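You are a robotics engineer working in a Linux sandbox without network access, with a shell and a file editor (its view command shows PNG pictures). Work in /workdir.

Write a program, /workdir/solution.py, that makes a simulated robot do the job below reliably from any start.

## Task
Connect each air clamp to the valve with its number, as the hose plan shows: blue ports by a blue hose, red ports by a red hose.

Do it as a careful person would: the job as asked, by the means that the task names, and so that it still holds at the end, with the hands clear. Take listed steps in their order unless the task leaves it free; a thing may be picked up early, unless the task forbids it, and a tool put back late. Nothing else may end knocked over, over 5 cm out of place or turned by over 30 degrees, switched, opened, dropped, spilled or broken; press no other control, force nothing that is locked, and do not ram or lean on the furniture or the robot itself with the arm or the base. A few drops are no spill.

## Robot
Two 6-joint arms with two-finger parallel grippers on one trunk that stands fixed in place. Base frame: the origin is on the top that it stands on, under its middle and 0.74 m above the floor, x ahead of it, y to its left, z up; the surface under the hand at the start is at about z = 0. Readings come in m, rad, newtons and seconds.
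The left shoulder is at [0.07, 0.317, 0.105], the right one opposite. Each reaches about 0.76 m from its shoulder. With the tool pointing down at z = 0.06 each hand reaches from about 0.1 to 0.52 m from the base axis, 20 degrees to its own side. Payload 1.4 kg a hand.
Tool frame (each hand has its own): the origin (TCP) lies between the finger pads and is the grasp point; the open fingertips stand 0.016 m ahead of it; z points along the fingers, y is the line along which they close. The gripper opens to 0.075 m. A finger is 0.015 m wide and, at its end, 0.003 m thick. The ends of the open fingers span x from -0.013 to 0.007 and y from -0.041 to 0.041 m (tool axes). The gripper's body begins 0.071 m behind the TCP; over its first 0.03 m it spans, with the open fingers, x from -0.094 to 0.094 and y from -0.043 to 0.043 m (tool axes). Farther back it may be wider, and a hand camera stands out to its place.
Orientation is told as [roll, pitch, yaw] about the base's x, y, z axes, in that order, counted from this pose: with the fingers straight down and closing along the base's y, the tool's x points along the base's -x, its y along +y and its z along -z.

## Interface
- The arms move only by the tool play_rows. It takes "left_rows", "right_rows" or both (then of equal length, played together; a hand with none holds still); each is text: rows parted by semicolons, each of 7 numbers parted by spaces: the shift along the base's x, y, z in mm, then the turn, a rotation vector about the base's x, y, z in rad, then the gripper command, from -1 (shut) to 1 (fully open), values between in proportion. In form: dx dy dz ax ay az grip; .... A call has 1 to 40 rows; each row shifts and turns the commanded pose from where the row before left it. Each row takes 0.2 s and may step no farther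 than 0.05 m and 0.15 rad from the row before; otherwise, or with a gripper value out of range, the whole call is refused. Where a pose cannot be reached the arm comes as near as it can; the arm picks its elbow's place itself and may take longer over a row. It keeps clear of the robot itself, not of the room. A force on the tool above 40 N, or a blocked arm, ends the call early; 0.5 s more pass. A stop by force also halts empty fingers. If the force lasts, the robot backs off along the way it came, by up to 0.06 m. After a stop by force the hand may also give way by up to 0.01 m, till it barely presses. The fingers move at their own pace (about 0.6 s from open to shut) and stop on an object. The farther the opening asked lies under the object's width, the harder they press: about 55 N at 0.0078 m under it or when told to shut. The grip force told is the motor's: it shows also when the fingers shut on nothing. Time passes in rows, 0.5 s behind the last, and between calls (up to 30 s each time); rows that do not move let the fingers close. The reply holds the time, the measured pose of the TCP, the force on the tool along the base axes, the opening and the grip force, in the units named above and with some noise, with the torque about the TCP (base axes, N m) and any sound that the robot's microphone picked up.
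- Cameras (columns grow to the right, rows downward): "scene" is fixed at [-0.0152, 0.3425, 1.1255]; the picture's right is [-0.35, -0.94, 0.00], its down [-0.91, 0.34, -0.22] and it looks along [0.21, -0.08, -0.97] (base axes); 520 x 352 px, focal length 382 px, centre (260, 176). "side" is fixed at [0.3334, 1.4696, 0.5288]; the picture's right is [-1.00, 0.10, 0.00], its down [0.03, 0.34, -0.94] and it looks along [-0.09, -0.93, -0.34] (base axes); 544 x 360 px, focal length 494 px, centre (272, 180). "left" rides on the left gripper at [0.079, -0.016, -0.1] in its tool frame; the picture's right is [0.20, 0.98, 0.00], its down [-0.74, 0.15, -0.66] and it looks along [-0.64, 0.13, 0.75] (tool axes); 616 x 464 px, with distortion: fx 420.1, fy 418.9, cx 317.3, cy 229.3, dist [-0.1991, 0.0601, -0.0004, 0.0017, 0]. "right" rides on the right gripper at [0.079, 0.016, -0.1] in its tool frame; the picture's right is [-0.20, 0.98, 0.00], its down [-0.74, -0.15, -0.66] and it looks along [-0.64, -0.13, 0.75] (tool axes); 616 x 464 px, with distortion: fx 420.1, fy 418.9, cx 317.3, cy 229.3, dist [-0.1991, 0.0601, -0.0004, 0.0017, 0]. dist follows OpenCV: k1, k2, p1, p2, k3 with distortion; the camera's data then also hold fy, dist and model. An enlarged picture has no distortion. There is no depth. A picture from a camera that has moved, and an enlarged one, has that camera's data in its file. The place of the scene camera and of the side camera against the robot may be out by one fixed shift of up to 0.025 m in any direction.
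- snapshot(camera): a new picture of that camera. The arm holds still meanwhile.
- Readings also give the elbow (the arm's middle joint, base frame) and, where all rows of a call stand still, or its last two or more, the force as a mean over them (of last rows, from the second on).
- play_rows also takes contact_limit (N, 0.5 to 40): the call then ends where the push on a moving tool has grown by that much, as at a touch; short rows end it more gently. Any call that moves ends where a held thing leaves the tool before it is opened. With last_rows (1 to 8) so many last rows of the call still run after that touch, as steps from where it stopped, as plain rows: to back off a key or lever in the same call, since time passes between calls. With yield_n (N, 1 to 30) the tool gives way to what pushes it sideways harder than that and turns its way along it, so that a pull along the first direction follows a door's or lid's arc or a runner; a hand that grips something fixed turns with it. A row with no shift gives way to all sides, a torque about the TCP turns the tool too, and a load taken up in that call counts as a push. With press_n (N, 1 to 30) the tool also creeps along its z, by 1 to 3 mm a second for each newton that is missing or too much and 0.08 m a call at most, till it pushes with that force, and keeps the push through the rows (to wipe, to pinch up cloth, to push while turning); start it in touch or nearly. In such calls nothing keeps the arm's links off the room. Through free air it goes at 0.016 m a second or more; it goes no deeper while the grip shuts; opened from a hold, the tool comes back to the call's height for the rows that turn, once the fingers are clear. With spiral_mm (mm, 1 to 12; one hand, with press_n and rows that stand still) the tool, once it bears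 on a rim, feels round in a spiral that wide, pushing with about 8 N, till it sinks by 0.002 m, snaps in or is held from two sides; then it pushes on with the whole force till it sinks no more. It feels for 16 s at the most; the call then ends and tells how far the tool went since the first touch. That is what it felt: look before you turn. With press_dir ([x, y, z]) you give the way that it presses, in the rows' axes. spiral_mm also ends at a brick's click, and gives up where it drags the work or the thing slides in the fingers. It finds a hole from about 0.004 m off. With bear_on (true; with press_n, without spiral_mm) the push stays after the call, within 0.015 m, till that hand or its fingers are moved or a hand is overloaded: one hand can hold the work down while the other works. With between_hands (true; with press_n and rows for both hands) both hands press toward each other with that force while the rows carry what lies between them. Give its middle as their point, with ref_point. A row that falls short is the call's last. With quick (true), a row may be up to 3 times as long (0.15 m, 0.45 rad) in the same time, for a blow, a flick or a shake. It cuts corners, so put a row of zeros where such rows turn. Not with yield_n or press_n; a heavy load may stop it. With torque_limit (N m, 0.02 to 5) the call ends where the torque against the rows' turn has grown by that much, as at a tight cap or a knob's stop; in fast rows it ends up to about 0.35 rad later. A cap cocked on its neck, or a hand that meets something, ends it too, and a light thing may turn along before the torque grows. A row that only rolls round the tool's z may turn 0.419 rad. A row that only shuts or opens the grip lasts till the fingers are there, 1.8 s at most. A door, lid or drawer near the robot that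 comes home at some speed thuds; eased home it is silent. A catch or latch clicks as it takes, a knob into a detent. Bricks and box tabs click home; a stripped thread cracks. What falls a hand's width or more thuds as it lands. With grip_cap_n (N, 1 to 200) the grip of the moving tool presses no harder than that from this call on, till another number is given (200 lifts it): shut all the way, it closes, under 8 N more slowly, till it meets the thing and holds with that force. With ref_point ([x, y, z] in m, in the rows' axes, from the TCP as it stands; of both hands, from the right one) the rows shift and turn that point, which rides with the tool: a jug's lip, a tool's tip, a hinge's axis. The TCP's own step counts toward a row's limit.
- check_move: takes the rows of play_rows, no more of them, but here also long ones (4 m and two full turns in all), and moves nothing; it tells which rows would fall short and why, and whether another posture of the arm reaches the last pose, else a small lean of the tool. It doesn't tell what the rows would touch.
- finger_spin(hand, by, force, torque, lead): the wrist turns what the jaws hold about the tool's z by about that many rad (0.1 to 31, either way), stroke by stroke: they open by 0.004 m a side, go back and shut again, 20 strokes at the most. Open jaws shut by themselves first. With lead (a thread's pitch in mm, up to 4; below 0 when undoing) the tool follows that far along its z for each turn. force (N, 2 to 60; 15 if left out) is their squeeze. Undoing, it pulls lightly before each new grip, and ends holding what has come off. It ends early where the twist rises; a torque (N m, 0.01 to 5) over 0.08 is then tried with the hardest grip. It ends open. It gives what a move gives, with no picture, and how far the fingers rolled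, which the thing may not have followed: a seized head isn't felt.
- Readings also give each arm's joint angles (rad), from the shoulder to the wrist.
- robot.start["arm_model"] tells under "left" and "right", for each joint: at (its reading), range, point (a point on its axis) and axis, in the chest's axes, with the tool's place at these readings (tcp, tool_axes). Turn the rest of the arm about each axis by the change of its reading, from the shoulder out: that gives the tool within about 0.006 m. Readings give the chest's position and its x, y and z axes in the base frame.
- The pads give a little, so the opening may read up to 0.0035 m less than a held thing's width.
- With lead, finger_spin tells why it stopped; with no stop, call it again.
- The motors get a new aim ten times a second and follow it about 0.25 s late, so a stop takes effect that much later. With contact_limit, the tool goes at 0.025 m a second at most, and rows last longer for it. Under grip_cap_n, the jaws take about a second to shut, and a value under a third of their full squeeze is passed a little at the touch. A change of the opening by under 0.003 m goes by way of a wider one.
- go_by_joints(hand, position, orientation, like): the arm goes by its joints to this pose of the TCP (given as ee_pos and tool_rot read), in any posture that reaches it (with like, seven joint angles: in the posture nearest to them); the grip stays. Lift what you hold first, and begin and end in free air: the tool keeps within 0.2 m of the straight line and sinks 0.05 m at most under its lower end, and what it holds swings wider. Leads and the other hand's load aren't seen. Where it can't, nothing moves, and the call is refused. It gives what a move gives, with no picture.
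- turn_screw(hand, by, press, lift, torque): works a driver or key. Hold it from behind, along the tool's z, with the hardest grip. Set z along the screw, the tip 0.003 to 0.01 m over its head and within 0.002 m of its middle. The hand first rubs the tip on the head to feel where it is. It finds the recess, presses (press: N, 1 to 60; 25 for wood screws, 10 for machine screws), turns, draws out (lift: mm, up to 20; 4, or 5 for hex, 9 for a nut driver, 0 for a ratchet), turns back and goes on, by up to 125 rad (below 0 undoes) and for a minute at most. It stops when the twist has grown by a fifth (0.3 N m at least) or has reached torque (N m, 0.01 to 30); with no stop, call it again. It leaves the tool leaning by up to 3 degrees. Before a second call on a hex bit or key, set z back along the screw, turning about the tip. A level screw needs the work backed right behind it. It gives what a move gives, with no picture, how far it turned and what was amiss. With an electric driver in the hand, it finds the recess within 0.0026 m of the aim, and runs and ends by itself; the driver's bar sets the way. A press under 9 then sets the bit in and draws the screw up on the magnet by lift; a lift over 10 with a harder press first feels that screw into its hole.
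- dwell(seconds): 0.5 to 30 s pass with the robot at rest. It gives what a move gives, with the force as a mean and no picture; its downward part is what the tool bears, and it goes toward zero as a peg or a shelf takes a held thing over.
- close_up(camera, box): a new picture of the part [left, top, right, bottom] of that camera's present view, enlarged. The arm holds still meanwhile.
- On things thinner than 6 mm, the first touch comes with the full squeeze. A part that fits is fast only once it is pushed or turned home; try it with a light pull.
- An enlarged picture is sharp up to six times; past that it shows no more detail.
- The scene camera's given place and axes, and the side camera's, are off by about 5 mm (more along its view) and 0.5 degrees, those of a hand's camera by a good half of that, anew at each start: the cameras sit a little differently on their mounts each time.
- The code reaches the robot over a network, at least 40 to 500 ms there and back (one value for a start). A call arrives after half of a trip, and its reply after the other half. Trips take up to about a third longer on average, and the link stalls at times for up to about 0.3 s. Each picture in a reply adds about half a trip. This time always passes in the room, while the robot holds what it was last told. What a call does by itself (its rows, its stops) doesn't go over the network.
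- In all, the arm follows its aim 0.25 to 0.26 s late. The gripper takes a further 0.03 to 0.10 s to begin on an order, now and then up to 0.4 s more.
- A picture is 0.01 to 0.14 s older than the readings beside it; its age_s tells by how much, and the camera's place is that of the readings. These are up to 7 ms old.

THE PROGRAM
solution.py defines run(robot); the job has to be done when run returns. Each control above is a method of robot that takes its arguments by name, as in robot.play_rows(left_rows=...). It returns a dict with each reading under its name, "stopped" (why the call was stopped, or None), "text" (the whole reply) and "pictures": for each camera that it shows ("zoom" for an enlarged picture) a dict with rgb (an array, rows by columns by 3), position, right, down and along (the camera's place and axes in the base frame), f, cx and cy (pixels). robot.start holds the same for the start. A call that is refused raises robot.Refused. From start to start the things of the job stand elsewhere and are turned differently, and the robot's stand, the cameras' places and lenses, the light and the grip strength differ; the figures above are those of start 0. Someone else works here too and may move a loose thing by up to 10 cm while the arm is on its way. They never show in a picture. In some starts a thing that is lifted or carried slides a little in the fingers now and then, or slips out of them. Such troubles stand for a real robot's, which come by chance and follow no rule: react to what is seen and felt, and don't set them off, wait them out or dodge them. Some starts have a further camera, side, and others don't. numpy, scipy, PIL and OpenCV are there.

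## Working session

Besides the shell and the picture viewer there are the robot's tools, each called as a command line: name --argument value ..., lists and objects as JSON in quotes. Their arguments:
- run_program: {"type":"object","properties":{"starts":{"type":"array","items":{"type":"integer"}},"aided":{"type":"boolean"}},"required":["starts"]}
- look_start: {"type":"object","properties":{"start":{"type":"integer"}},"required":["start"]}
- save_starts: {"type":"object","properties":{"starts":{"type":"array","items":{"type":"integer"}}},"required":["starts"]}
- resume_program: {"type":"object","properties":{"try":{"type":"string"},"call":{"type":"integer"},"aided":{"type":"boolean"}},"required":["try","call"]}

Start 0 reads:
time: 0.0
left_ee_pos: [0.1586, 0.5394, 0.1359]
left_tool_rot: [0.007, 0.006, 0.007]
left_force: [0.9, 0.1, 0.1]
left_moment: [0.05, 0.01, 0.02]
left_gripper_width: 0.0749
left_grip_force: 0.1
left_joint angles: [-1.03, 0.023, 0.0, 1.761, 1.354, 1.58, -1.023]
left_elbow: [0.0746, 0.3214, 0.3668]
right_ee_pos: [0.3989, -0.2974, 0.1309]
right_tool_rot: [0.005, -0.007, -0.005]
right_force: [0.3, 0.5, 0.1]
right_moment: [-0.02, 0.01, 0.0]
right_gripper_width: 0.075
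right_grip_force: 0.1
right_joint angles: [0.003, 0.433, 0.0, 1.272, 1.431, 1.566, 0.009]
right_elbow: [0.194, -0.2978, 0.345]
chest position: [-0.0, 0.0001, 0.105]
chest axes: [[1.0, 0.0, 0.0], [0.0, 1.0, 0.0], [0.0, 0.0, 1.0]]
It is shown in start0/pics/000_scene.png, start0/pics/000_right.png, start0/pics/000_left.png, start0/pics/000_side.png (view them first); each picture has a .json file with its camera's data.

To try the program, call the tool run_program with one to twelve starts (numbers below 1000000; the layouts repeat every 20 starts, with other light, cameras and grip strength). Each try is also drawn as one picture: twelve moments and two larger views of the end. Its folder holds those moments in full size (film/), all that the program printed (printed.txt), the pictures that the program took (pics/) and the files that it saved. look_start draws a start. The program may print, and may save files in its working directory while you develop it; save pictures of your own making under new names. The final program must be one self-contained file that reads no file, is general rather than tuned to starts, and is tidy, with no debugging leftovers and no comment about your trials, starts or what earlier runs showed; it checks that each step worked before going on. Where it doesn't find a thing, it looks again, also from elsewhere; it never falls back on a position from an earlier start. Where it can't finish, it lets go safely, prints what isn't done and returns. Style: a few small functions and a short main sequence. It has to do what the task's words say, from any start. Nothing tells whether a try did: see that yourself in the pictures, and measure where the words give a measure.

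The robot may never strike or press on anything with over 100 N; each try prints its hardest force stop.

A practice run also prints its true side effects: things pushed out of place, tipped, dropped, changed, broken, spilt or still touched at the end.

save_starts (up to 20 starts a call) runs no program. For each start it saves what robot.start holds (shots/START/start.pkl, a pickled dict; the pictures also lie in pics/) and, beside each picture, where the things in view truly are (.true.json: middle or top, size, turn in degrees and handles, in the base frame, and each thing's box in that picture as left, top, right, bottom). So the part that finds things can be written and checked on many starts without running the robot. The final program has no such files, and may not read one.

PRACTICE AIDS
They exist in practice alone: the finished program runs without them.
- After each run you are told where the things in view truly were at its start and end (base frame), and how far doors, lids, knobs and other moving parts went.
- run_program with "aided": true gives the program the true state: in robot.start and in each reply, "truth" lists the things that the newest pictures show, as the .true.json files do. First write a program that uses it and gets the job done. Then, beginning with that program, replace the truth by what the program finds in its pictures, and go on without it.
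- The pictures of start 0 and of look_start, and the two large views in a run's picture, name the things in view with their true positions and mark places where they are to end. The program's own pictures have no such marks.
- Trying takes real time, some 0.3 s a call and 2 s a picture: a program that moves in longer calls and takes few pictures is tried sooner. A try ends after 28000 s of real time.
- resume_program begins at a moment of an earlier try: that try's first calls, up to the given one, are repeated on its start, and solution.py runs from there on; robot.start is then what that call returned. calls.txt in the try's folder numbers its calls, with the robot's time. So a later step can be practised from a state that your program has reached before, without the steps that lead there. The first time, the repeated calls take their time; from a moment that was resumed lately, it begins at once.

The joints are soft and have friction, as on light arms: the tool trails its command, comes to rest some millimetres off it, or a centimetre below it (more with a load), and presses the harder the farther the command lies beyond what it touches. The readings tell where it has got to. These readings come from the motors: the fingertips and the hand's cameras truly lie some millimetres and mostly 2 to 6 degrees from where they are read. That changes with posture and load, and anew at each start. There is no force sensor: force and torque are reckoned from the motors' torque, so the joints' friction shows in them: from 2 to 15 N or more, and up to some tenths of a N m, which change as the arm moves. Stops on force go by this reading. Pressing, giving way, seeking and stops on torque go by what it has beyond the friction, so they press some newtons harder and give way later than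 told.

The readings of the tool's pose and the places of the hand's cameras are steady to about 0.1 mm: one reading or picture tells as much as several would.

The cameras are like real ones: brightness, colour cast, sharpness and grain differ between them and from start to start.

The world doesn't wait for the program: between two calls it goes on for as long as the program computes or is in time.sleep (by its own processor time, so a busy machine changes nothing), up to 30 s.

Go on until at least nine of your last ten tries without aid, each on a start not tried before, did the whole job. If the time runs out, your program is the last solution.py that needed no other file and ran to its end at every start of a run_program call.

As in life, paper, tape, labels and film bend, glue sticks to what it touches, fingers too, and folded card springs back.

```bash
cd /workdir; ls -laR . | head -60; cat start0/pics/*.json; nproc; free -g; python3 -c "import cv2, scipy, numpy; print(cv2.__version__, scipy.__version__, numpy.__version__)"
```

```text
.:
total 16
drwxr-xr-x  4 agent agent 4096 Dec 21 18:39 .
drwxr-xr-x 22 root  root  4096 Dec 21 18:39 ..
drwxr-xr-x  2 agent agent 4096 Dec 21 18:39 pics
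drwxr-xr-x  3 agent agent 4096 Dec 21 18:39 start0

./pics:
total 8
drwxr-xr-x 2 agent agent 4096 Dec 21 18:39 .
drwxr-xr-x 4 agent agent 4096 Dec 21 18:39 ..

./start0:
total 12
drwxr-xr-x 3 agent agent 4096 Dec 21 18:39 .
drwxr-xr-x 4 agent agent 4096 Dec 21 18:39 ..
drwxr-xr-x 2 agent agent 4096 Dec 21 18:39 pics

./start0/pics:
total 1292
drwxr-xr-x 2 agent agent   4096 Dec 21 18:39 .
drwxr-xr-x 3 agent agent   4096 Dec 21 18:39 ..
-rw-r--r-- 1 agent agent    277 Jan  1  1970 000_left.json
-rw-r--r-- 1 agent agent 360189 Jan  1  1970 000_left.png
-rw-r--r-- 1 agent agent    275 Jan  1  1970 000_right.json
-rw-r--r-- 1 agent agent 293957 Jan  1  1970 000_right.png
-rw-r--r-- 1 agent agent    200 Jan  1  1970 000_scene.json
-rw-r--r-- 1 agent agent 309440 Jan  1  1970 000_scene.png
-rw-r--r-- 1 agent agent    198 Jan  1  1970 000_side.json
-rw-r--r-- 1 agent agent 328825 Jan  1  1970 000_side.png
{"position": [0.0809, 0.5225, 0.2361], "right": [-0.2076, 0.9781, 0.0088], "down": [0.7419, 0.1516, 0.6532], "along": [0.6376, 0.1422, -0.7571], "f": 420.1, "cx": 317.3, "cy": 229.3, "fy": 418.9, "dist": [-0.1991, 0.0601, -0.0004, 0.0017, 0], "model": "radial", "age_s": 0.024}{"position": [0.3196, -0.2815, 0.2308], "right": [0.2089, 0.978, 0.006], "down": [0.7339, -0.1607, 0.66], "along": [0.6464, -0.1335, -0.7513], "f": 420.1, "cx": 317.3, "cy": 229.3, "fy": 418.9, "dist": [-0.1991, 0.0601, -0.0004, 0.0017, 0], "model": "radial", "age_s": 0.025}{"position": [-0.0152, 0.3425, 1.1255], "right": [-0.3526, -0.9358, 0.0], "down": [-0.9123, 0.3438, -0.2224], "along": [0.2081, -0.0784, -0.9749], "f": 382.2, "cx": 260.0, "cy": 176.0, "age_s": 0.031}{"position": [0.3334, 1.4696, 0.5288], "right": [-0.9953, 0.0968, 0.0], "down": [0.0333, 0.3422, -0.9391], "along": [-0.0909, -0.9346, -0.3438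], "f": 494.5, "cx": 272.0, "cy": 180.0, "age_s": 0.032}2
               total        used        free      shared  buff/cache   available
Mem:               3           0           3           0           0           3
Swap:              0           0           0
4.12.0 1.16.1 2.3.5
```

View /workdir/start0/pics/000_scene.png

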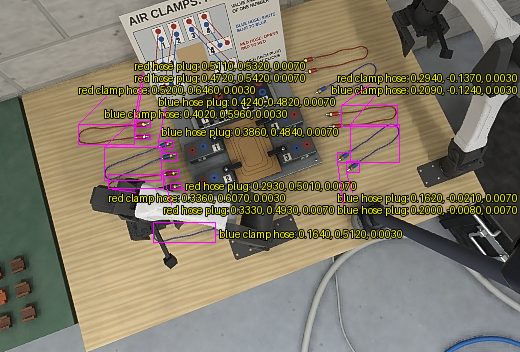

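View /workdir/start0/pics/000_right.png

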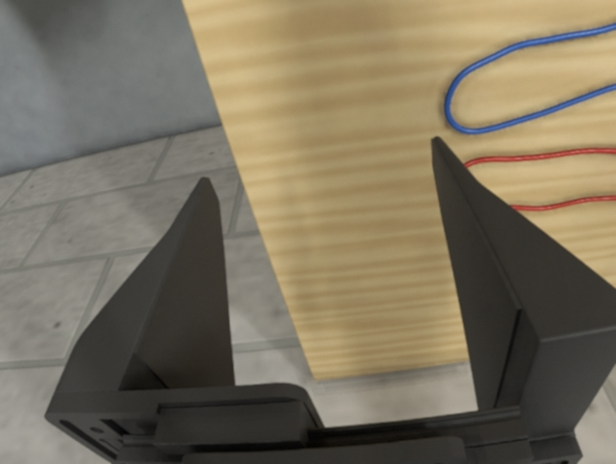

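View /workdir/start0/pics/000_left.png

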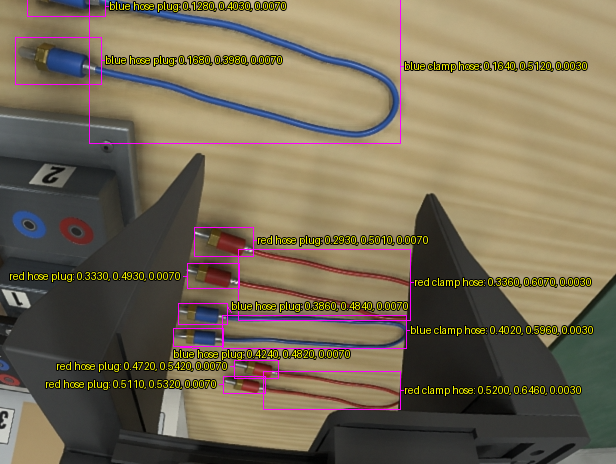

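View /workdir/start0/pics/000_side.png

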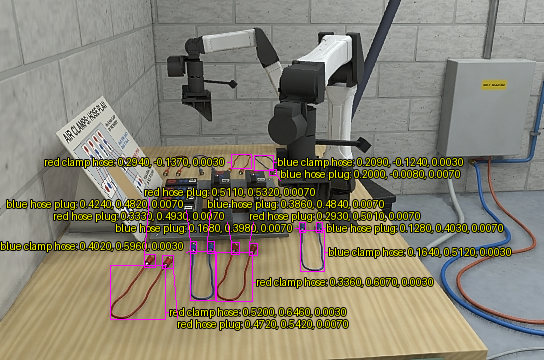

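save_starts --starts '[0,1,2,3,4,5,6,7,8,9,10,11,12,13,14,15,16,17,18,19]'

```text
shots/0: start.pkl, pics/000_scene.true.json, pics/000_right.true.json, pics/000_left.true.json, pics/000_side.true.json
shots/1: start.pkl, pics/000_scene.true.json, pics/000_right.true.json, pics/000_left.true.json, pics/000_side.true.json
shots/2: start.pkl, pics/000_scene.true.json, pics/000_right.true.json, pics/000_left.true.json, pics/000_side.true.json
shots/3: start.pkl, pics/000_scene.true.json, pics/000_right.true.json, pics/000_left.true.json, pics/000_side.true.json
shots/4: start.pkl, pics/000_scene.true.json, pics/000_right.true.json, pics/000_left.true.json, pics/000_side.true.json
shots/5: start.pkl, pics/000_scene.true.json, pics/000_right.true.json, pics/000_left.true.json, pics/000_side.true.json
shots/6: start.pkl, pics/000_scene.true.json, pics/000_right.true.json, pics/000_left.true.json, pics/000_side.true.json
shots/7: start.pkl, pics/000_scene.true.json, pics/000_right.true.json, pics/000_left.true.json, pics/000_side.true.json
shots/8: start.pkl, pics/000_scene.true.json, pics/000_right.true.json, pics/000_left.true.json, pics/000_side.true.json
shots/9: start.pkl, pics/000_scene.true.json, pics/000_right.true.json, pics/000_left.true.json, pics/000_side.true.json
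shots/10: start.pkl, pics/000_scene.true.json, pics/000_right.true.json, pics/000_left.true.json, pics/000_side.true.json
shots/11: start.pkl, pics/000_scene.true.json, pics/000_right.true.json, pics/000_left.true.json, pics/000_side.true.json
shots/12: start.pkl, pics/000_scene.true.json, pics/000_right.true.json, pics/000_left.true.json, pics/000_side.true.json
shots/13: start.pkl, pics/000_scene.true.json, pics/000_right.true.json, pics/000_left.true.json, pics/000_side.true.json
shots/14: start.pkl, pics/000_scene.true.json, pics/000_right.true.json, pics/000_left.true.json, pics/000_side.true.json
shots/15: start.pkl, pics/000_scene.true.json, pics/000_right.true.json, pics/000_left.true.json, pics/000_side.true.json
shots/16: start.pkl, pics/000_scene.true.json, pics/000_right.true.json, pics/000_left.true.json, pics/000_side.true.json
shots/17: start.pkl, pics/000_scene.true.json, pics/000_right.true.json, pics/000_left.true.json, pics/000_side.true.json
shots/18: start.pkl, pics/000_scene.true.json, pics/000_right.true.json, pics/000_left.true.json, pics/000_side.true.json
shots/19: start.pkl, pics/000_scene.true.json, pics/000_right.true.json, pics/000_left.true.json, pics/000_side.true.json
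```

```bash
cd /workdir; ls shots/0 shots/0/pics; cat shots/0/pics/000_scene.true.json; echo; python3 -c "
import pickle
d=pickle.load(open('shots/0/start.pkl','rb'))
for k,v in d.items():
    if k=='pictures':
        for c,p in v.items():
            print(c,{a:(b.shape if a=='rgb' else b) for a,b in p.items()})
    else: print(k,repr(v))
"; pip list 2>/dev/null
```

```text
shots/0:
pics
start.pkl

shots/0/pics:
000_left.json
000_left.png
000_left.true.json
000_right.json
000_right.png
000_right.true.json
000_scene.json
000_scene.png
000_scene.true.json
000_side.json
000_side.png
000_side.true.json
{"time_s": 0.0, "things": [{"name": "blue clamp hose", "centre": [0.164, 0.512, 0.003], "corners": [[0.171, 0.419, 0.007], [0.188, 0.587, 0.002], [0.161, 0.594, 0.002], [0.132, 0.425, 0.007]], "top_z": 0.007, "box": [153, 222, 215, 242]}, {"name": "blue hose plug", "centre": [0.128, 0.403, 0.007], "size": [0.015, 0.013, 0.047], "yaw": 172.0, "tilt": 90, "foot_top_z": [-0.003, 0.017]}, {"name": "blue hose plug", "centre": [0.168, 0.398, 0.007], "size": [0.015, 0.013, 0.047], "yaw": 172.0, "tilt": 90, "foot_top_z": [-0.003, 0.017]}, {"name": "red clamp hose", "centre": [0.336, 0.607, 0.003], "corners": [[0.337, 0.514, 0.007], [0.366, 0.677, 0.002], [0.339, 0.687, 0.002], [0.298, 0.522, 0.007]], "top_z": 0.007, "box": [108, 174, 163, 188]}, {"name": "red hose plug", "centre": [0.293, 0.501, 0.007], "size": [0.015, 0.013, 0.047], "yaw": 165.0, "tilt": 90, "foot_top_z": [-0.003, 0.017], "box": [170, 183, 181, 189]}, {"name": "red hose plug", "centre": [0.333, 0.493, 0.007], "size": [0.015, 0.013, 0.047], "yaw": 169.0, "tilt": 90, "foot_top_z": [-0.003, 0.017], "box": [163, 170, 179, 176]}, {"name": "blue clamp hose", "centre": [0.402, 0.596, 0.003], "corners": [[0.387, 0.506, 0.007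], [0.423, 0.504, 0.007], [0.41, 0.676, 0.002], [0.381, 0.673, 0.002]], "top_z": 0.007, "box": [104, 147, 161, 180]}, {"name": "blue hose plug", "centre": [0.386, 0.484, 0.007], "size": [0.015, 0.013, 0.047], "yaw": 178.0, "tilt": 90, "foot_top_z": [-0.003, 0.017], "box": [161, 153, 177, 160]}, {"name": "blue hose plug", "centre": [0.424, 0.482, 0.007], "size": [0.015, 0.013, 0.047], "yaw": -177.0, "tilt": 90, "foot_top_z": [-0.003, 0.017], "box": [158, 141, 173, 148]}, {"name": "red clamp hose", "centre": [0.52, 0.646, 0.003], "corners": [[0.516, 0.553, 0.007], [0.553, 0.714, 0.002], [0.527, 0.725, 0.002], [0.478, 0.563, 0.007]], "top_z": 0.007, "box": [78, 124, 134, 144]}, {"name": "red hose plug", "centre": [0.472, 0.542, 0.007], "size": [0.015, 0.013, 0.047], "yaw": 165.0, "tilt": 90, "foot_top_z": [-0.003, 0.017], "box": [134, 134, 150, 139]}, {"name": "red hose plug", "centre": [0.511, 0.532, 0.007], "size": [0.015, 0.013, 0.047], "yaw": 165.0, "tilt": 90, "foot_top_z": [-0.003, 0.017], "box": [134, 121, 150, 127]}, {"name": "blue clamp hose", "centre": [0.209, -0.124, 0.003], "corners": [[0.214, -0.2, 0.002], [0.245, -0.191, 0.002], [0.206, -0.028, 0.007], [0.168, -0.042, 0.007]], "top_z": 0.007, "box": [350, 124, 399, 162]}, {"name": "blue hose plug", "centre": [0.162, -0.021, 0.007], "size": [0.015, 0.013, 0.047], "yaw": 16.0, "tilt": 90, "foot_top_z": [-0.003, 0.017], "box": [346, 161, 359, 172]}, {"name": "blue hose plug", "centre": [0.2, -0.008, 0.007], "size": [0.015, 0.013, 0.047], "yaw": 15.0, "tilt": 90, "foot_top_z": [-0.003, 0.017], "box": [337, 152, 350, 162]}, {"name": "red clamp hose", "centre": [0.294, -0.137, 0.003], "corners": [[0.293, -0.219, 0.002], [0.332, -0.052, 0.007], [0.293, -0.043, 0.007], [0.266, -0.211, 0.002]], "top_z": 0.007, "box": [341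, 105, 397, 126]}]}
stopped None
text 'time: 0.0\nleft_ee_pos: [0.1586, 0.5394, 0.1359]\nleft_tool_rot: [0.007, 0.006, 0.007]\nleft_force: [0.9, 0.1, 0.1]\nleft_moment: [0.05, 0.01, 0.02]\nleft_gripper_width: 0.0749\nleft_grip_force: 0.1\nleft_joint angles: [-1.03, 0.023, 0.0, 1.761, 1.354, 1.58, -1.023]\nleft_elbow: [0.0746, 0.3214, 0.3668]\nright_ee_pos: [0.3989, -0.2974, 0.1309]\nright_tool_rot: [0.005, -0.007, -0.005]\nright_force: [0.3, 0.5, 0.1]\nright_moment: [-0.02, 0.01, 0.0]\nright_gripper_width: 0.075\nright_grip_force: 0.1\nright_joint angles: [0.003, 0.433, 0.0, 1.272, 1.431, 1.566, 0.009]\nright_elbow: [0.194, -0.2978, 0.345]\nchest position: [-0.0, 0.0001, 0.105]\nchest axes: [[1.0, 0.0, 0.0], [0.0, 1.0, 0.0], [0.0, 0.0, 1.0]]'
time 0.0
left_ee_pos [0.1586, 0.5394, 0.1359]
left_tool_rot [0.007, 0.006, 0.007]
left_force [0.9, 0.1, 0.1]
left_moment [0.05, 0.01, 0.02]
left_gripper_width 0.0749
left_grip_force 0.1
left_joint angles [-1.03, 0.023, 0.0, 1.761, 1.354, 1.58, -1.023]
left_elbow [0.0746, 0.3214, 0.3668]
right_ee_pos [0.3989, -0.2974, 0.1309]
right_tool_rot [0.005, -0.007, -0.005]
right_force [0.3, 0.5, 0.1]
right_moment [-0.02, 0.01, 0.0]
right_gripper_width 0.075
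right_grip_force 0.1
right_joint angles [0.003, 0.433, 0.0, 1.272, 1.431, 1.566, 0.009]
right_elbow [0.194, -0.2978, 0.345]
chest position [-0.0, 0.0001, 0.105]
chest axes [[1.0, 0.0, 0.0], [0.0, 1.0, 0.0], [0.0, 0.0, 1.0]]
scene {'position': array([-0.0152,  0.3425,  1.1255]), 'right': array([-0.3526, -0.9358,  0.    ]), 'down': array([-0.9123,  0.3438, -0.2224]), 'along': array([ 0.2081, -0.0784, -0.9749]), 'f': 382.2, 'cx': 260.0, 'cy': 176.0, 'age_s': 0.031, 'rgb': (352, 520, 3)}
right {'position': array([ 0.3196, -0.2815,  0.2308]), 'right': array([0.2089, 0.978 , 0.006 ]), 'down': array([ 0.7339, -0.1607,  0.66  ]), 'along': array([ 0.6464, -0.1335, -0.7513]), 'f': 420.1, 'cx': 317.3, 'cy': 229.3, 'fy': 418.9, 'dist': array([-0.1991,  0.0601, -0.0004,  0.0017,  0.    ]), 'model': 'radial', 'age_s': 0.025, 'rgb': (464, 616, 3)}
left {'position': array([0.0809, 0.5225, 0.2361]), 'right': array([-0.2076,  0.9781,  0.0088]), 'down': array([0.7419, 0.1516, 0.6532]), 'along': array([ 0.6376,  0.1422, -0.7571]), 'f': 420.1, 'cx': 317.3, 'cy': 229.3, 'fy': 418.9, 'dist': array([-0.1991,  0.0601, -0.0004,  0.0017,  0.    ]), 'model': 'radial', 'age_s': 0.024, 'rgb': (464, 616, 3)}
side {'position': array([0.3334, 1.4696, 0.5288]), 'right': array([-0.9953,  0.0968,  0.    ]), 'down': array([ 0.0333,  0.3422, -0.9391]), 'along': array([-0.0909, -0.9346, -0.3438]), 'f': 494.5, 'cx': 272.0, 'cy': 180.0, 'age_s': 0.032, 'rgb': (360, 544, 3)}
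arm_model {'left': {'at': [-1.02992, 0.02199, 0.0, 1.76156, 1.35403, 1.57952, -1.02346], 'range': [[-2.58309, 3.01942], [-1.53589, 2.05949], [0.0, 0.0], [0.03491, 3.05433], [-1.53589, 1.53589], [0.03491, 3.10669], [-2.05949, 2.05949]], 'point': [[0.06, 0.3, -0.0409], [0.0703, 0.3171, 0.0], [0.0703, 0.3171, 0.0], [0.0733, 0.3221, 0.264], [0.2032, 0.5383, 0.2708], [0.2236, 0.5724, 0.197], [0.2031, 0.5388, 0.1616]], 'axis': [[0.0, 0.0, -1.0], [-0.8572, 0.5149, 0.0], [0.0, 0.0, 0.0], [-0.8572, 0.5149, 0.0], [-0.8572, 0.5149, 0.0], [0.5149, 0.8572, 0.0038], [0.0056, -0.0078, 1.0]], 'slides': [False, False, False, False, False, False, False], 'tcp': [0.1584, 0.5395, 0.0308], 'tool_axes': [[-1.0, -0.0065, 0.0055], [-0.0064, 1.0, 0.0078], [-0.0056, 0.0078, -1.0]]}, 'right': {'at': [0.00436, 0.43249, 0.0, 1.27235, 1.43047, 1.56608, 0.0089], 'range': [[-2.58309, 3.01942], [-1.53589, 2.05949], [0.0, 0.0], [0.03491, 3.05433], [-1.53589, 1.53589], [0.03491, 3.10669], [-2.05949, 2.05949]], 'point': [[0.06, -0.3, -0.0409], [0.08, -0.2999, 0.0], [0.08, -0.2999, 0.0], [0.1907, -0.2994, 0.2397], [0.4415, -0.2983, 0.2664], [0.4814, -0.2982, 0.1927], [0.4422, -0.2982, 0.1571]], 'axis': [[0.0, 0.0, 1.0], [-0.0043, 1.0, 0.0], [0.0, 0.0, 0.0], [-0.0043, 1.0, 0.0], [-0.0043, 1.0, 0.0], [-1.0, -0.0043, -0.0062], [0.0061, 0.0048, -1.0]], 'slides': [False, False, False, False, False, False, False], 'tcp': [0.399, -0.2973, 0.0259], 'tool_axes': [[-1.0, 0.0046, -0.0061], [0.0045, 1.0, 0.0048], [0.0061, 0.0048, -1.0]]}}
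```

```bash
cd /workdir; mkdir -p tmp; cat > mont.py <<'E'
import sys,cv2,numpy as np
def mont(files,cols,scale=1.0,out='tmp/m.png',label=True):
    ims=[]
    for f in files:
        im=cv2.imread(f) if isinstance(f,str) else f
        if im is None: continue
        im=cv2.resize(im,None,fx=scale,fy=scale,interpolation=cv2.INTER_CUBIC if scale>1 else cv2.INTER_AREA)
        if label and isinstance(f,str): cv2.putText(im,f[-28:],(3,14),0,0.45,(0,255,255),1)
        ims.append(im)
    h=max(i.shape[0] for i in ims); w=max(i.shape[1] for i in ims)
    rows=(len(ims)+cols-1)//cols
    M=np.zeros((rows*h,cols*w,3),np.uint8)
    for k,i in enumerate(ims):
        M[k//cols*h:k//cols*h+i.shape[0],k%cols*w:k%cols*w+i.shape[1]]=i
    cv2.imwrite(out,M)
if __name__=='__main__':
    mont(sys.argv[4:],int(sys.argv[2]),float(sys.argv[3]),sys.argv[1])
E
python3 mont.py tmp/a.png 3 1 $(for i in 0 1 2 3 4 5 6 7 8; do echo shots/$i/pics/000_scene.png; done)
python3 mont.py tmp/b.png 3 1 $(for i in 9 10 11 12 13 14 15 16 17 18 19; do echo shots/$i/pics/000_scene.png; done)
python3 - <<'E'
import pickle,numpy as np
for i in range(20):
    d=pickle.load(open(f'/workdir/shots/{i}/start.pkl','rb'))
    p=d['pictures']
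    print(i,d['left_ee_pos'],d['right_ee_pos'],d['chest position'],p['scene']['position'],p['scene']['f'],p['scene']['rgb'].shape,p['left']['rgb'].shape,p['left']['f'],list(p))
E
```

```text
0 [0.1586, 0.5394, 0.1359] [0.3989, -0.2974, 0.1309] [-0.0, 0.0001, 0.105] [-0.0152  0.3425  1.1255] 382.2 (352, 520, 3) (464, 616, 3) 420.1 ['scene', 'right', 'left', 'side']
1 [0.1587, 0.5398, 0.1321] [0.3982, -0.2974, 0.1309] [-0.0001, -0.0002, 0.105] [0.5059 0.0725 1.1314] 317.9 (352, 520, 3) (464, 616, 3) 420.1 ['scene', 'right', 'left', 'side']
2 [0.1878, 0.6264, 0.1153] [0.3985, -0.298, 0.1311] [0.0, 0.0001, 0.1051] [-0.2673  0.9836  0.3351] 482.8 (352, 520, 3) (464, 616, 3) 420.1 ['scene', 'right', 'left', 'side']
3 [0.1872, 0.6266, 0.1199] [0.3987, -0.2975, 0.1309] [0.0001, -0.0, 0.105] [ 0.0731 -0.0016  1.1298] 346.1 (352, 520, 3) (464, 616, 3) 420.1 ['scene', 'right', 'left', 'side']
4 [0.1584, 0.5397, 0.1371] [0.398, -0.2976, 0.131] [0.0002, 0.0001, 0.1051] [0.0153 0.1377 1.1443] 414.0 (352, 520, 3) (464, 616, 3) 420.1 ['scene', 'right', 'left', 'side']
5 [0.1583, 0.5395, 0.1334] [0.399, -0.2974, 0.1308] [0.0, 0.0001, 0.1051] [ 0.0688 -0.1124  1.1071] 355.5 (352, 520, 3) (464, 616, 3) 420.1 ['scene', 'right', 'left', 'side']
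6 [0.1587, 0.5394, 0.1318] [0.3989, -0.2979, 0.1308] [0.0001, -0.0001, 0.1049] [0.2824 1.1374 0.4009] 428.6 (352, 520, 3) (464, 616, 3) 420.1 ['scene', 'right', 'left', 'side']
7 [0.1585, 0.5391, 0.1325] [0.399, -0.2978, 0.1308] [0.0001, -0.0002, 0.1049] [0.0913 0.4109 1.116 ] 307.2 (352, 520, 3) (464, 616, 3) 420.1 ['scene', 'right', 'left', 'side']
8 [0.1583, 0.5393, 0.1325] [0.3992, -0.2975, 0.1312] [0.0001, 0.0001, 0.105] [0.2707 1.1497 0.3555] 427.1 (352, 520, 3) (464, 616, 3) 420.1 ['scene', 'right', 'left', 'side']
9 [0.1584, 0.5392, 0.1316] [0.3987, -0.2976, 0.1308] [-0.0, 0.0001, 0.1049] [0.4541 0.2325 1.4745] 483.6 (352, 520, 3) (464, 616, 3) 420.1 ['scene', 'right', 'left', 'side']
10 [0.1587, 0.5394, 0.1323] [0.3991, -0.2975, 0.131] [-0.0001, -0.0, 0.105] [0.0455 0.3491 1.1234] 384.8 (352, 520, 3) (464, 616, 3) 420.1 ['scene', 'right', 'left', 'side']
11 [0.1588, 0.5393, 0.134] [0.3982, -0.2979, 0.1309] [0.0001, -0.0001, 0.1048] [ 0.0761 -0.0072  1.1277] 344.3 (352, 520, 3) (464, 616, 3) 420.1 ['scene', 'right', 'left', 'side']
12 [0.1583, 0.5397, 0.1335] [0.399, -0.2974, 0.131] [-0.0, -0.0001, 0.105] [ 0.0351 -0.0377  1.1033] 350.0 (352, 520, 3) (464, 616, 3) 420.1 ['scene', 'right', 'left', 'side']
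13 [0.1873, 0.6257, 0.1052] [0.399, -0.2976, 0.1308] [-0.0001, 0.0001, 0.105] [-0.0198 -0.0577  1.0945] 363.2 (352, 520, 3) (464, 616, 3) 420.1 ['scene', 'right', 'left', 'side']
14 [0.1589, 0.5398, 0.1321] [0.3984, -0.2974, 0.1311] [0.0001, -0.0, 0.1051] [0.0421 0.2408 1.1286] 414.1 (352, 520, 3) (464, 616, 3) 420.1 ['scene', 'right', 'left', 'side']
15 [0.1586, 0.5393, 0.1323] [0.3985, -0.2977, 0.1311] [-0.0001, -0.0001, 0.1051] [0.0554 0.1447 1.1208] 400.4 (352, 520, 3) (464, 616, 3) 420.1 ['scene', 'right', 'left', 'side']
16 [0.1583, 0.5386, 0.1317] [0.3983, -0.2975, 0.1312] [0.0001, -0.0001, 0.105] [0.2593 1.121  0.3506] 412.2 (352, 520, 3) (464, 616, 3) 420.1 ['scene', 'right', 'left', 'side']
17 [0.1586, 0.5385, 0.1264] [0.3983, -0.2978, 0.1309] [0.0001, 0.0001, 0.1048] [-0.0076  0.0949  1.1279] 406.0 (352, 520, 3) (464, 616, 3) 420.1 ['scene', 'right', 'left', 'side']
18 [0.1583, 0.5393, 0.1338] [0.3983, -0.2977, 0.1309] [0.0, -0.0, 0.1054] [0.275  1.1536 0.3787] 436.7 (352, 520, 3) (464, 616, 3) 420.1 ['scene', 'right', 'left', 'side']
19 [0.159, 0.5391, 0.132] [0.399, -0.2975, 0.1308] [0.0, 0.0001, 0.105] [-0.0582  0.1524  1.4819] 483.6 (352, 520, 3) (464, 616, 3) 420.1 ['scene', 'right', 'left', 'side']
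```

View /workdir/tmp/a.png

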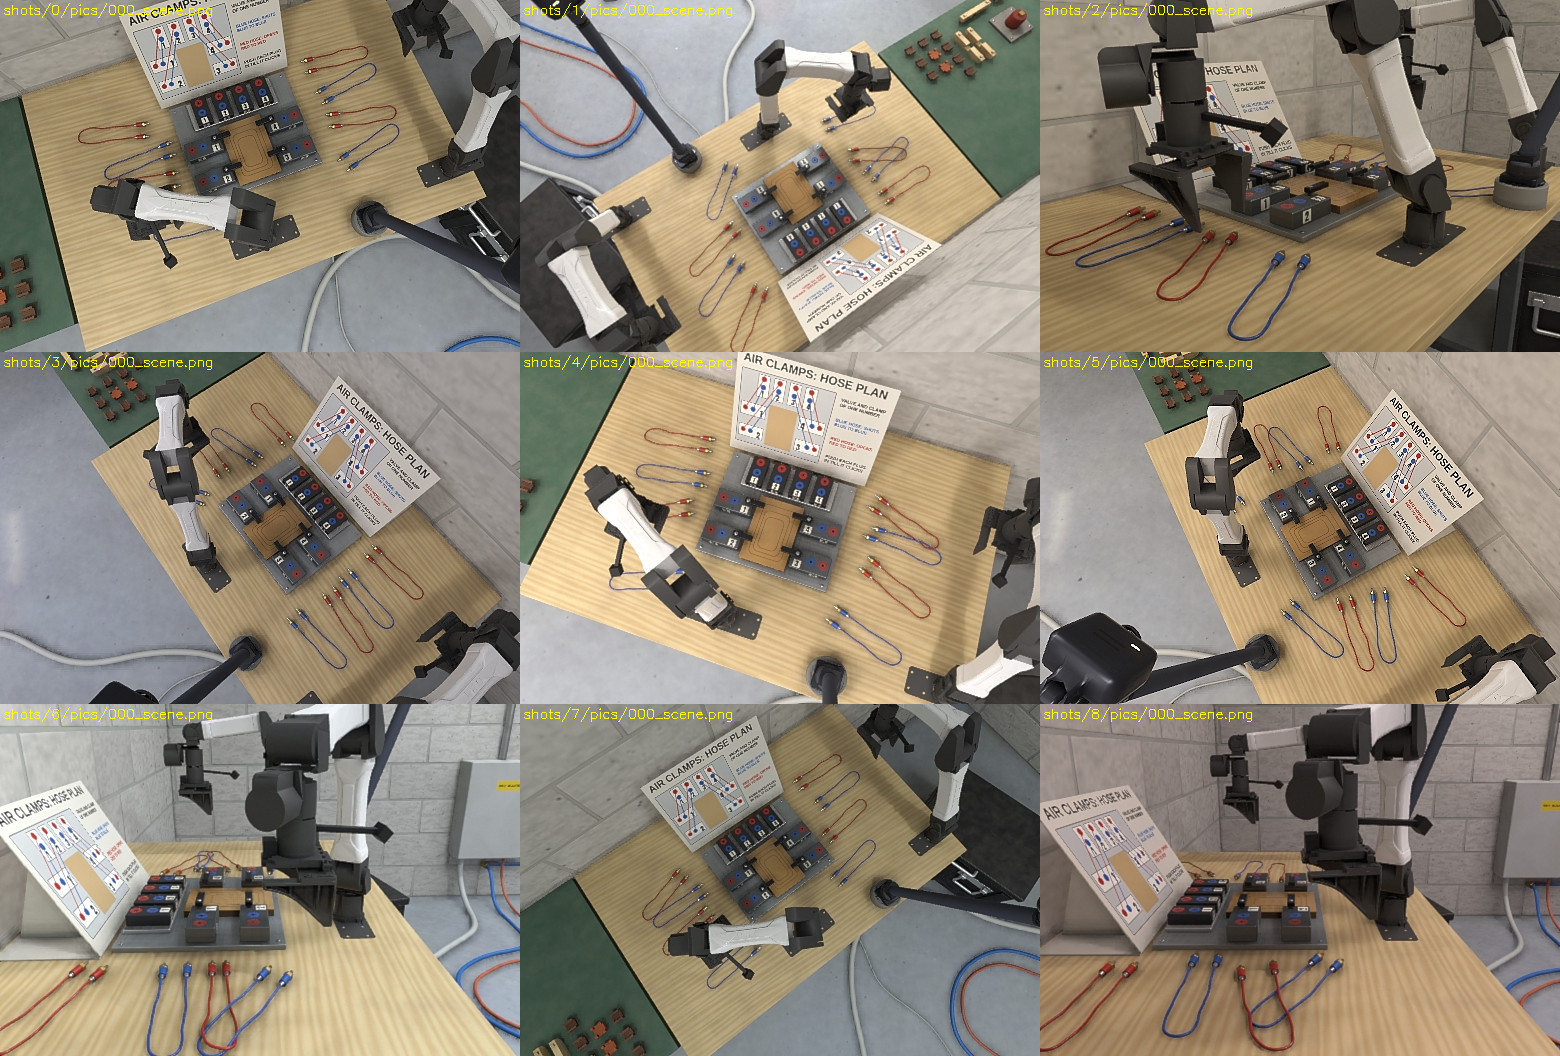

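View /workdir/tmp/b.png

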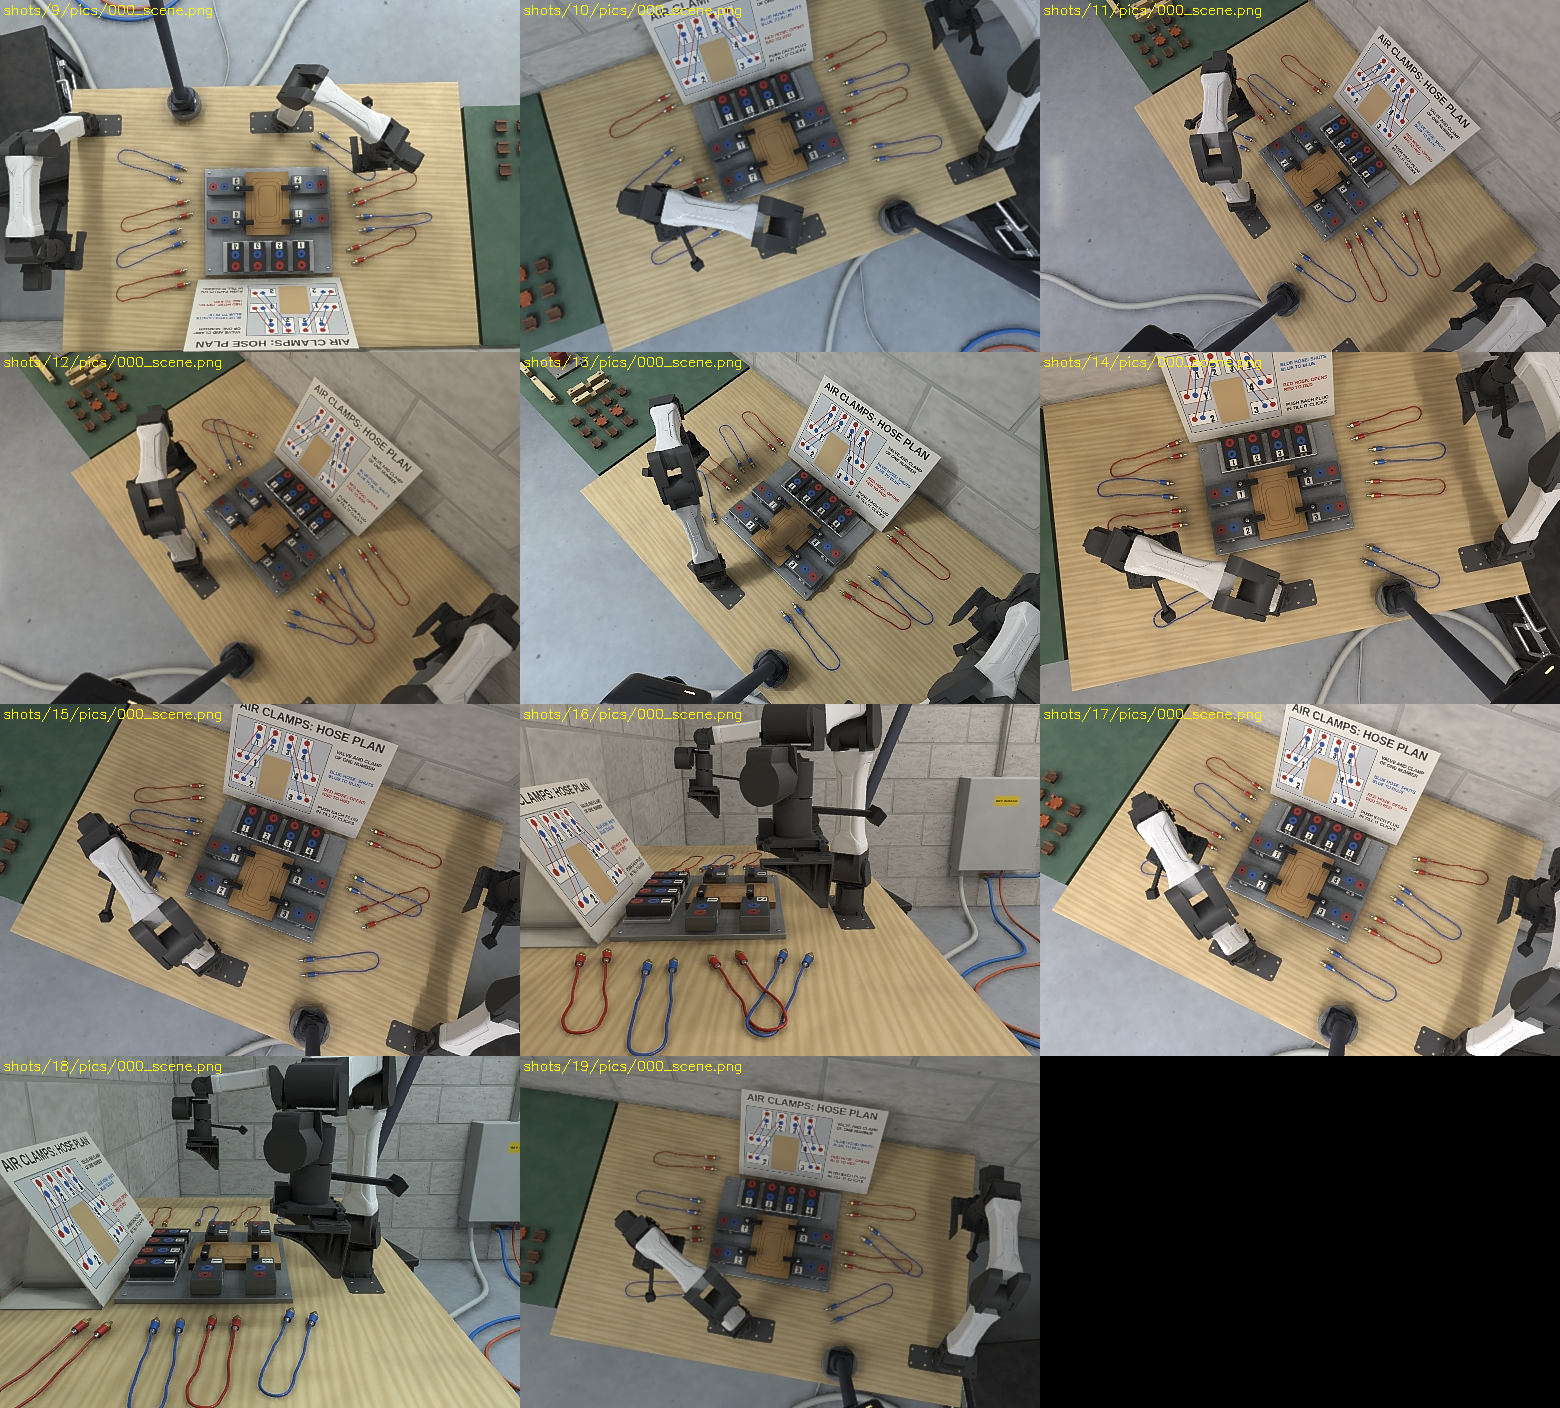

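```bash
cd /workdir; python3 - <<'E'
import json,glob
for i in range(20):
    seen={}
    for f in glob.glob(f'shots/{i}/pics/*.true.json'):
        for t in json.load(open(f))['things']:
            seen[(t['name'],tuple(t['centre']))]=t
    print(i,len(seen),set(k[0] for k in seen))
    if i<20:
        print('   ',sorted([(k[0][0],)+k[1][:2]+(t['yaw'],) for k,t in seen.items() if 'plug' in k[0]],key=lambda a:(a[2]>0.25,a[1])))
E
cat > solution.py <<'E'
import numpy as np
def run(robot):
    r=robot.close_up(camera='scene',box=[170,70,330,200])
    print(r['text']); print({k:v for k,v in r['pictures']['zoom'].items() if k!='rgb'}, r['pictures']['zoom']['rgb'].shape)
    robot.close_up(camera='scene',box=[120,0,290,110])
    robot.close_up(camera='scene',box=[180,70,280,135])
    robot.close_up(camera='left',box=[0,0,150,110])
    robot.close_up(camera='left',box=[0,140,160,260])
    robot.close_up(camera='side',box=[140,140,310,260])
    r=robot.snapshot(camera='left'); print(r.keys(), r['text'])
    r=robot.play_rows(left_rows='0 0 30 0 0 0 1;0 0 30 0 0 0 1;0 0 30 0 0 0 1')
    print(r['text'], r['pictures'].keys(), r.get('truth'))
E
```

```text
0 16 {'blue clamp hose', 'blue hose plug', 'red hose plug', 'red clamp hose'}
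    [('b', 0.162, -0.021, 16.0), ('b', 0.2, -0.008, 15.0), ('b', 0.128, 0.403, 172.0), ('b', 0.168, 0.398, 172.0), ('r', 0.293, 0.501, 165.0), ('r', 0.333, 0.493, 169.0), ('b', 0.386, 0.484, 178.0), ('b', 0.424, 0.482, -177.0), ('r', 0.472, 0.542, 165.0), ('r', 0.511, 0.532, 165.0)]
1 16 {'blue clamp hose', 'blue hose plug', 'red hose plug', 'red clamp hose'}
    [('b', 0.097, 0.099, 38.0), ('b', 0.129, 0.123, 38.0), ('b', 0.148, 0.516, 167.0), ('b', 0.187, 0.507, 167.0), ('r', 0.303, 0.532, 153.0), ('r', 0.34, 0.51, 147.0), ('b', 0.393, 0.524, -171.0), ('b', 0.432, 0.534, -168.0), ('r', 0.487, 0.524, 178.0), ('r', 0.527, 0.523, 178.0)]
2 16 {'blue clamp hose', 'blue hose plug', 'red hose plug', 'red clamp hose'}
    [('b', 0.129, 0.09, -34.0), ('b', 0.163, 0.068, -34.0), ('b', 0.154, 0.497, -156.0), ('b', 0.191, 0.513, -156.0), ('r', 0.3, 0.507, -151.0), ('r', 0.336, 0.527, -151.0), ('b', 0.389, 0.517, 179.0), ('b', 0.429, 0.517, 179.0), ('r', 0.499, 0.531, -169.0), ('r', 0.538, 0.539, -169.0)]
3 16 {'blue clamp hose', 'blue hose plug', 'red hose plug', 'red clamp hose'}
    [('b', 0.165, -0.02, 7.0), ('b', 0.205, -0.015, 7.0), ('b', 0.161, 0.484, -147.0), ('b', 0.195, 0.506, -147.0), ('r', 0.272, 0.541, 177.0), ('r', 0.312, 0.539, 177.0), ('b', 0.394, 0.5, -165.0), ('b', 0.433, 0.511, -165.0), ('r', 0.531, 0.502, -179.0), ('r', 0.571, 0.502, -179.0)]
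4 16 {'blue clamp hose', 'blue hose plug', 'red hose plug', 'red clamp hose'}
    [('b', 0.133, 0.018, -17.0), ('b', 0.171, 0.006, -17.0), ('b', 0.099, 0.438, -159.0), ('b', 0.136, 0.452, -159.0), ('r', 0.296, 0.501, -152.0), ('r', 0.331, 0.519, -152.0), ('b', 0.391, 0.499, -171.0), ('b', 0.43, 0.505, -171.0), ('r', 0.5, 0.526, -173.0), ('r', 0.54, 0.531, -173.0)]
5 16 {'blue clamp hose', 'blue hose plug', 'red hose plug', 'red clamp hose'}
    [('b', 0.11, 0.063, 20.0), ('b', 0.148, 0.076, 20.0), ('r', 0.265, 0.012, -12.0), ('b', 0.154, 0.472, -168.0), ('r', 0.301, 0.543, 172.0), ('r', 0.332, 0.539, 172.0), ('b', 0.394, 0.499, -175.0), ('b', 0.434, 0.505, -167.0), ('r', 0.518, 0.517, 161.0), ('r', 0.556, 0.504, 161.0)]
6 16 {'blue clamp hose', 'blue hose plug', 'red hose plug', 'red clamp hose'}
    [('b', 0.211, 0.005, -19.0), ('b', 0.249, -0.007, -19.0), ('b', 0.214, 0.543, 152.0), ('b', 0.248, 0.526, 150.0), ('r', 0.313, 0.509, -175.0), ('r', 0.336, 0.508, -176.0), ('b', 0.377, 0.51, -176.0), ('b', 0.417, 0.513, -176.0), ('r', 0.523, 0.516, 162.0), ('r', 0.561, 0.503, 162.0)]
7 16 {'blue clamp hose', 'blue hose plug', 'red hose plug', 'red clamp hose'}
    [('b', 0.124, 0.087, 8.0), ('b', 0.164, 0.093, 8.0), ('b', 0.119, 0.483, -176.0), ('b', 0.159, 0.486, -176.0), ('r', 0.307, 0.547, -174.0), ('r', 0.347, 0.551, -174.0), ('b', 0.387, 0.521, 179.0), ('b', 0.427, 0.52, 179.0), ('r', 0.481, 0.541, -165.0), ('r', 0.519, 0.551, -165.0)]
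8 16 {'blue clamp hose', 'blue hose plug', 'red hose plug', 'red clamp hose'}
    [('b', 0.177, -0.007, 3.0), ('b', 0.217, -0.006, 3.0), ('b', 0.195, 0.509, 149.0), ('b', 0.229, 0.488, 147.0), ('r', 0.3, 0.516, -174.0), ('r', 0.352, 0.534, -170.0), ('b', 0.398, 0.49, 180.0), ('b', 0.438, 0.49, 180.0), ('r', 0.533, 0.522, 174.0), ('r', 0.573, 0.517, 174.0)]
9 16 {'blue clamp hose', 'blue hose plug', 'red hose plug', 'red clamp hose'}
    [('b', 0.198, -0.017, -19.0), ('b', 0.235, -0.03, -19.0), ('b', 0.108, 0.43, 144.0), ('b', 0.14, 0.406, 144.0), ('r', 0.28, 0.516, -162.0), ('r', 0.319, 0.528, -162.0), ('b', 0.359, 0.542, 2.0), ('b', 0.399, 0.547, 8.0), ('r', 0.453, 0.506, -163.0), ('r', 0.491, 0.518, -160.0)]
10 16 {'blue clamp hose', 'blue hose plug', 'red hose plug', 'red clamp hose'}
    [('b', 0.177, -0.027, -11.0), ('b', 0.216, -0.034, -11.0), ('b', 0.142, 0.49, -173.0), ('b', 0.182, 0.495, -173.0), ('r', 0.262, 0.487, 178.0), ('r', 0.302, 0.486, 178.0), ('b', 0.38, 0.53, -159.0), ('b', 0.417, 0.544, -159.0), ('r', 0.545, 0.501, -170.0), ('r', 0.584, 0.507, -170.0)]
11 16 {'blue clamp hose', 'blue hose plug', 'red hose plug', 'red clamp hose'}
    [('b', 0.089, 0.049, 19.0), ('b', 0.126, 0.062, 19.0), ('b', 0.174, 0.481, -152.0), ('b', 0.21, 0.499, -152.0), ('r', 0.286, 0.536, -179.0), ('r', 0.326, 0.536, -179.0), ('b', 0.373, 0.516, -167.0), ('b', 0.412, 0.525, -167.0), ('r', 0.516, 0.513, -170.0), ('r', 0.555, 0.52, -170.0)]
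12 16 {'blue clamp hose', 'blue hose plug', 'red hose plug', 'red clamp hose'}
    [('b', 0.183, -0.026, 33.0), ('b', 0.218, -0.008, 29.0), ('r', 0.298, -0.021, 7.0), ('b', 0.153, 0.361, 167.0), ('r', 0.28, 0.529, -180.0), ('r', 0.32, 0.529, -180.0), ('b', 0.384, 0.526, 160.0), ('b', 0.422, 0.514, 162.0), ('r', 0.486, 0.538, -160.0), ('r', 0.527, 0.568, -159.0)]
13 16 {'blue clamp hose', 'blue hose plug', 'red hose plug', 'red clamp hose'}
    [('b', 0.131, 0.067, -7.0), ('b', 0.171, 0.062, -7.0), ('b', 0.157, 0.476, 151.0), ('b', 0.192, 0.457, 151.0), ('r', 0.3, 0.518, -179.0), ('r', 0.34, 0.518, -179.0), ('b', 0.387, 0.538, 163.0), ('b', 0.425, 0.526, 163.0), ('r', 0.52, 0.519, 174.0), ('r', 0.56, 0.514, 174.0)]
14 16 {'blue clamp hose', 'blue hose plug', 'red hose plug', 'red clamp hose'}
    [('b', 0.107, 0.046, -34.0), ('b', 0.14, 0.023, -34.0), ('b', 0.103, 0.434, -164.0), ('b', 0.141, 0.445, -164.0), ('r', 0.31, 0.526, 175.0), ('r', 0.35, 0.522, 175.0), ('b', 0.394, 0.539, 162.0), ('b', 0.436, 0.542, 161.0), ('r', 0.506, 0.496, -178.0), ('r', 0.545, 0.501, -170.0)]
15 16 {'blue clamp hose', 'blue hose plug', 'red hose plug', 'red clamp hose'}
    [('b', 0.123, 0.041, 26.0), ('b', 0.159, 0.059, 26.0), ('b', 0.196, 0.541, 164.0), ('b', 0.235, 0.529, 164.0), ('r', 0.307, 0.516, -179.0), ('r', 0.347, 0.517, -179.0), ('b', 0.388, 0.494, -171.0), ('b', 0.427, 0.501, -171.0), ('r', 0.497, 0.523, -156.0), ('r', 0.533, 0.539, -156.0)]
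16 16 {'blue clamp hose', 'blue hose plug', 'red hose plug', 'red clamp hose'}
    [('b', 0.098, 0.133, 5.0), ('b', 0.138, 0.137, 5.0), ('b', 0.175, 0.531, 158.0), ('b', 0.215, 0.515, 165.0), ('r', 0.285, 0.519, -160.0), ('r', 0.328, 0.531, -153.0), ('b', 0.391, 0.541, -172.0), ('b', 0.431, 0.546, -172.0), ('r', 0.507, 0.505, -163.0), ('r', 0.546, 0.516, -163.0)]
17 16 {'blue clamp hose', 'blue hose plug', 'red hose plug', 'red clamp hose'}
    [('b', 0.128, 0.084, -6.0), ('b', 0.168, 0.08, -6.0), ('b', 0.201, 0.502, -163.0), ('b', 0.24, 0.514, -163.0), ('r', 0.303, 0.539, 174.0), ('r', 0.342, 0.535, 174.0), ('b', 0.391, 0.503, 162.0), ('b', 0.429, 0.49, 162.0), ('r', 0.504, 0.512, 167.0), ('r', 0.543, 0.503, 167.0)]
18 16 {'blue clamp hose', 'blue hose plug', 'red hose plug', 'red clamp hose'}
    [('b', 0.11, 0.075, 19.0), ('b', 0.148, 0.088, 19.0), ('b', 0.178, 0.504, 163.0), ('b', 0.216, 0.492, 163.0), ('r', 0.304, 0.517, 176.0), ('r', 0.344, 0.514, 176.0), ('b', 0.394, 0.524, -178.0), ('b', 0.434, 0.525, -178.0), ('r', 0.512, 0.536, 164.0), ('r', 0.551, 0.525, 164.0)]
19 16 {'blue clamp hose', 'blue hose plug', 'red hose plug', 'red clamp hose'}
    [('b', 0.127, 0.021, 32.0), ('b', 0.16, 0.042, 33.0), ('b', 0.126, 0.471, -170.0), ('b', 0.166, 0.479, -170.0), ('r', 0.301, 0.486, -167.0), ('r', 0.34, 0.495, -167.0), ('b', 0.388, 0.516, 178.0), ('b', 0.428, 0.515, 178.0), ('r', 0.545, 0.495, -177.0), ('r', 0.585, 0.498, -177.0)]
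```

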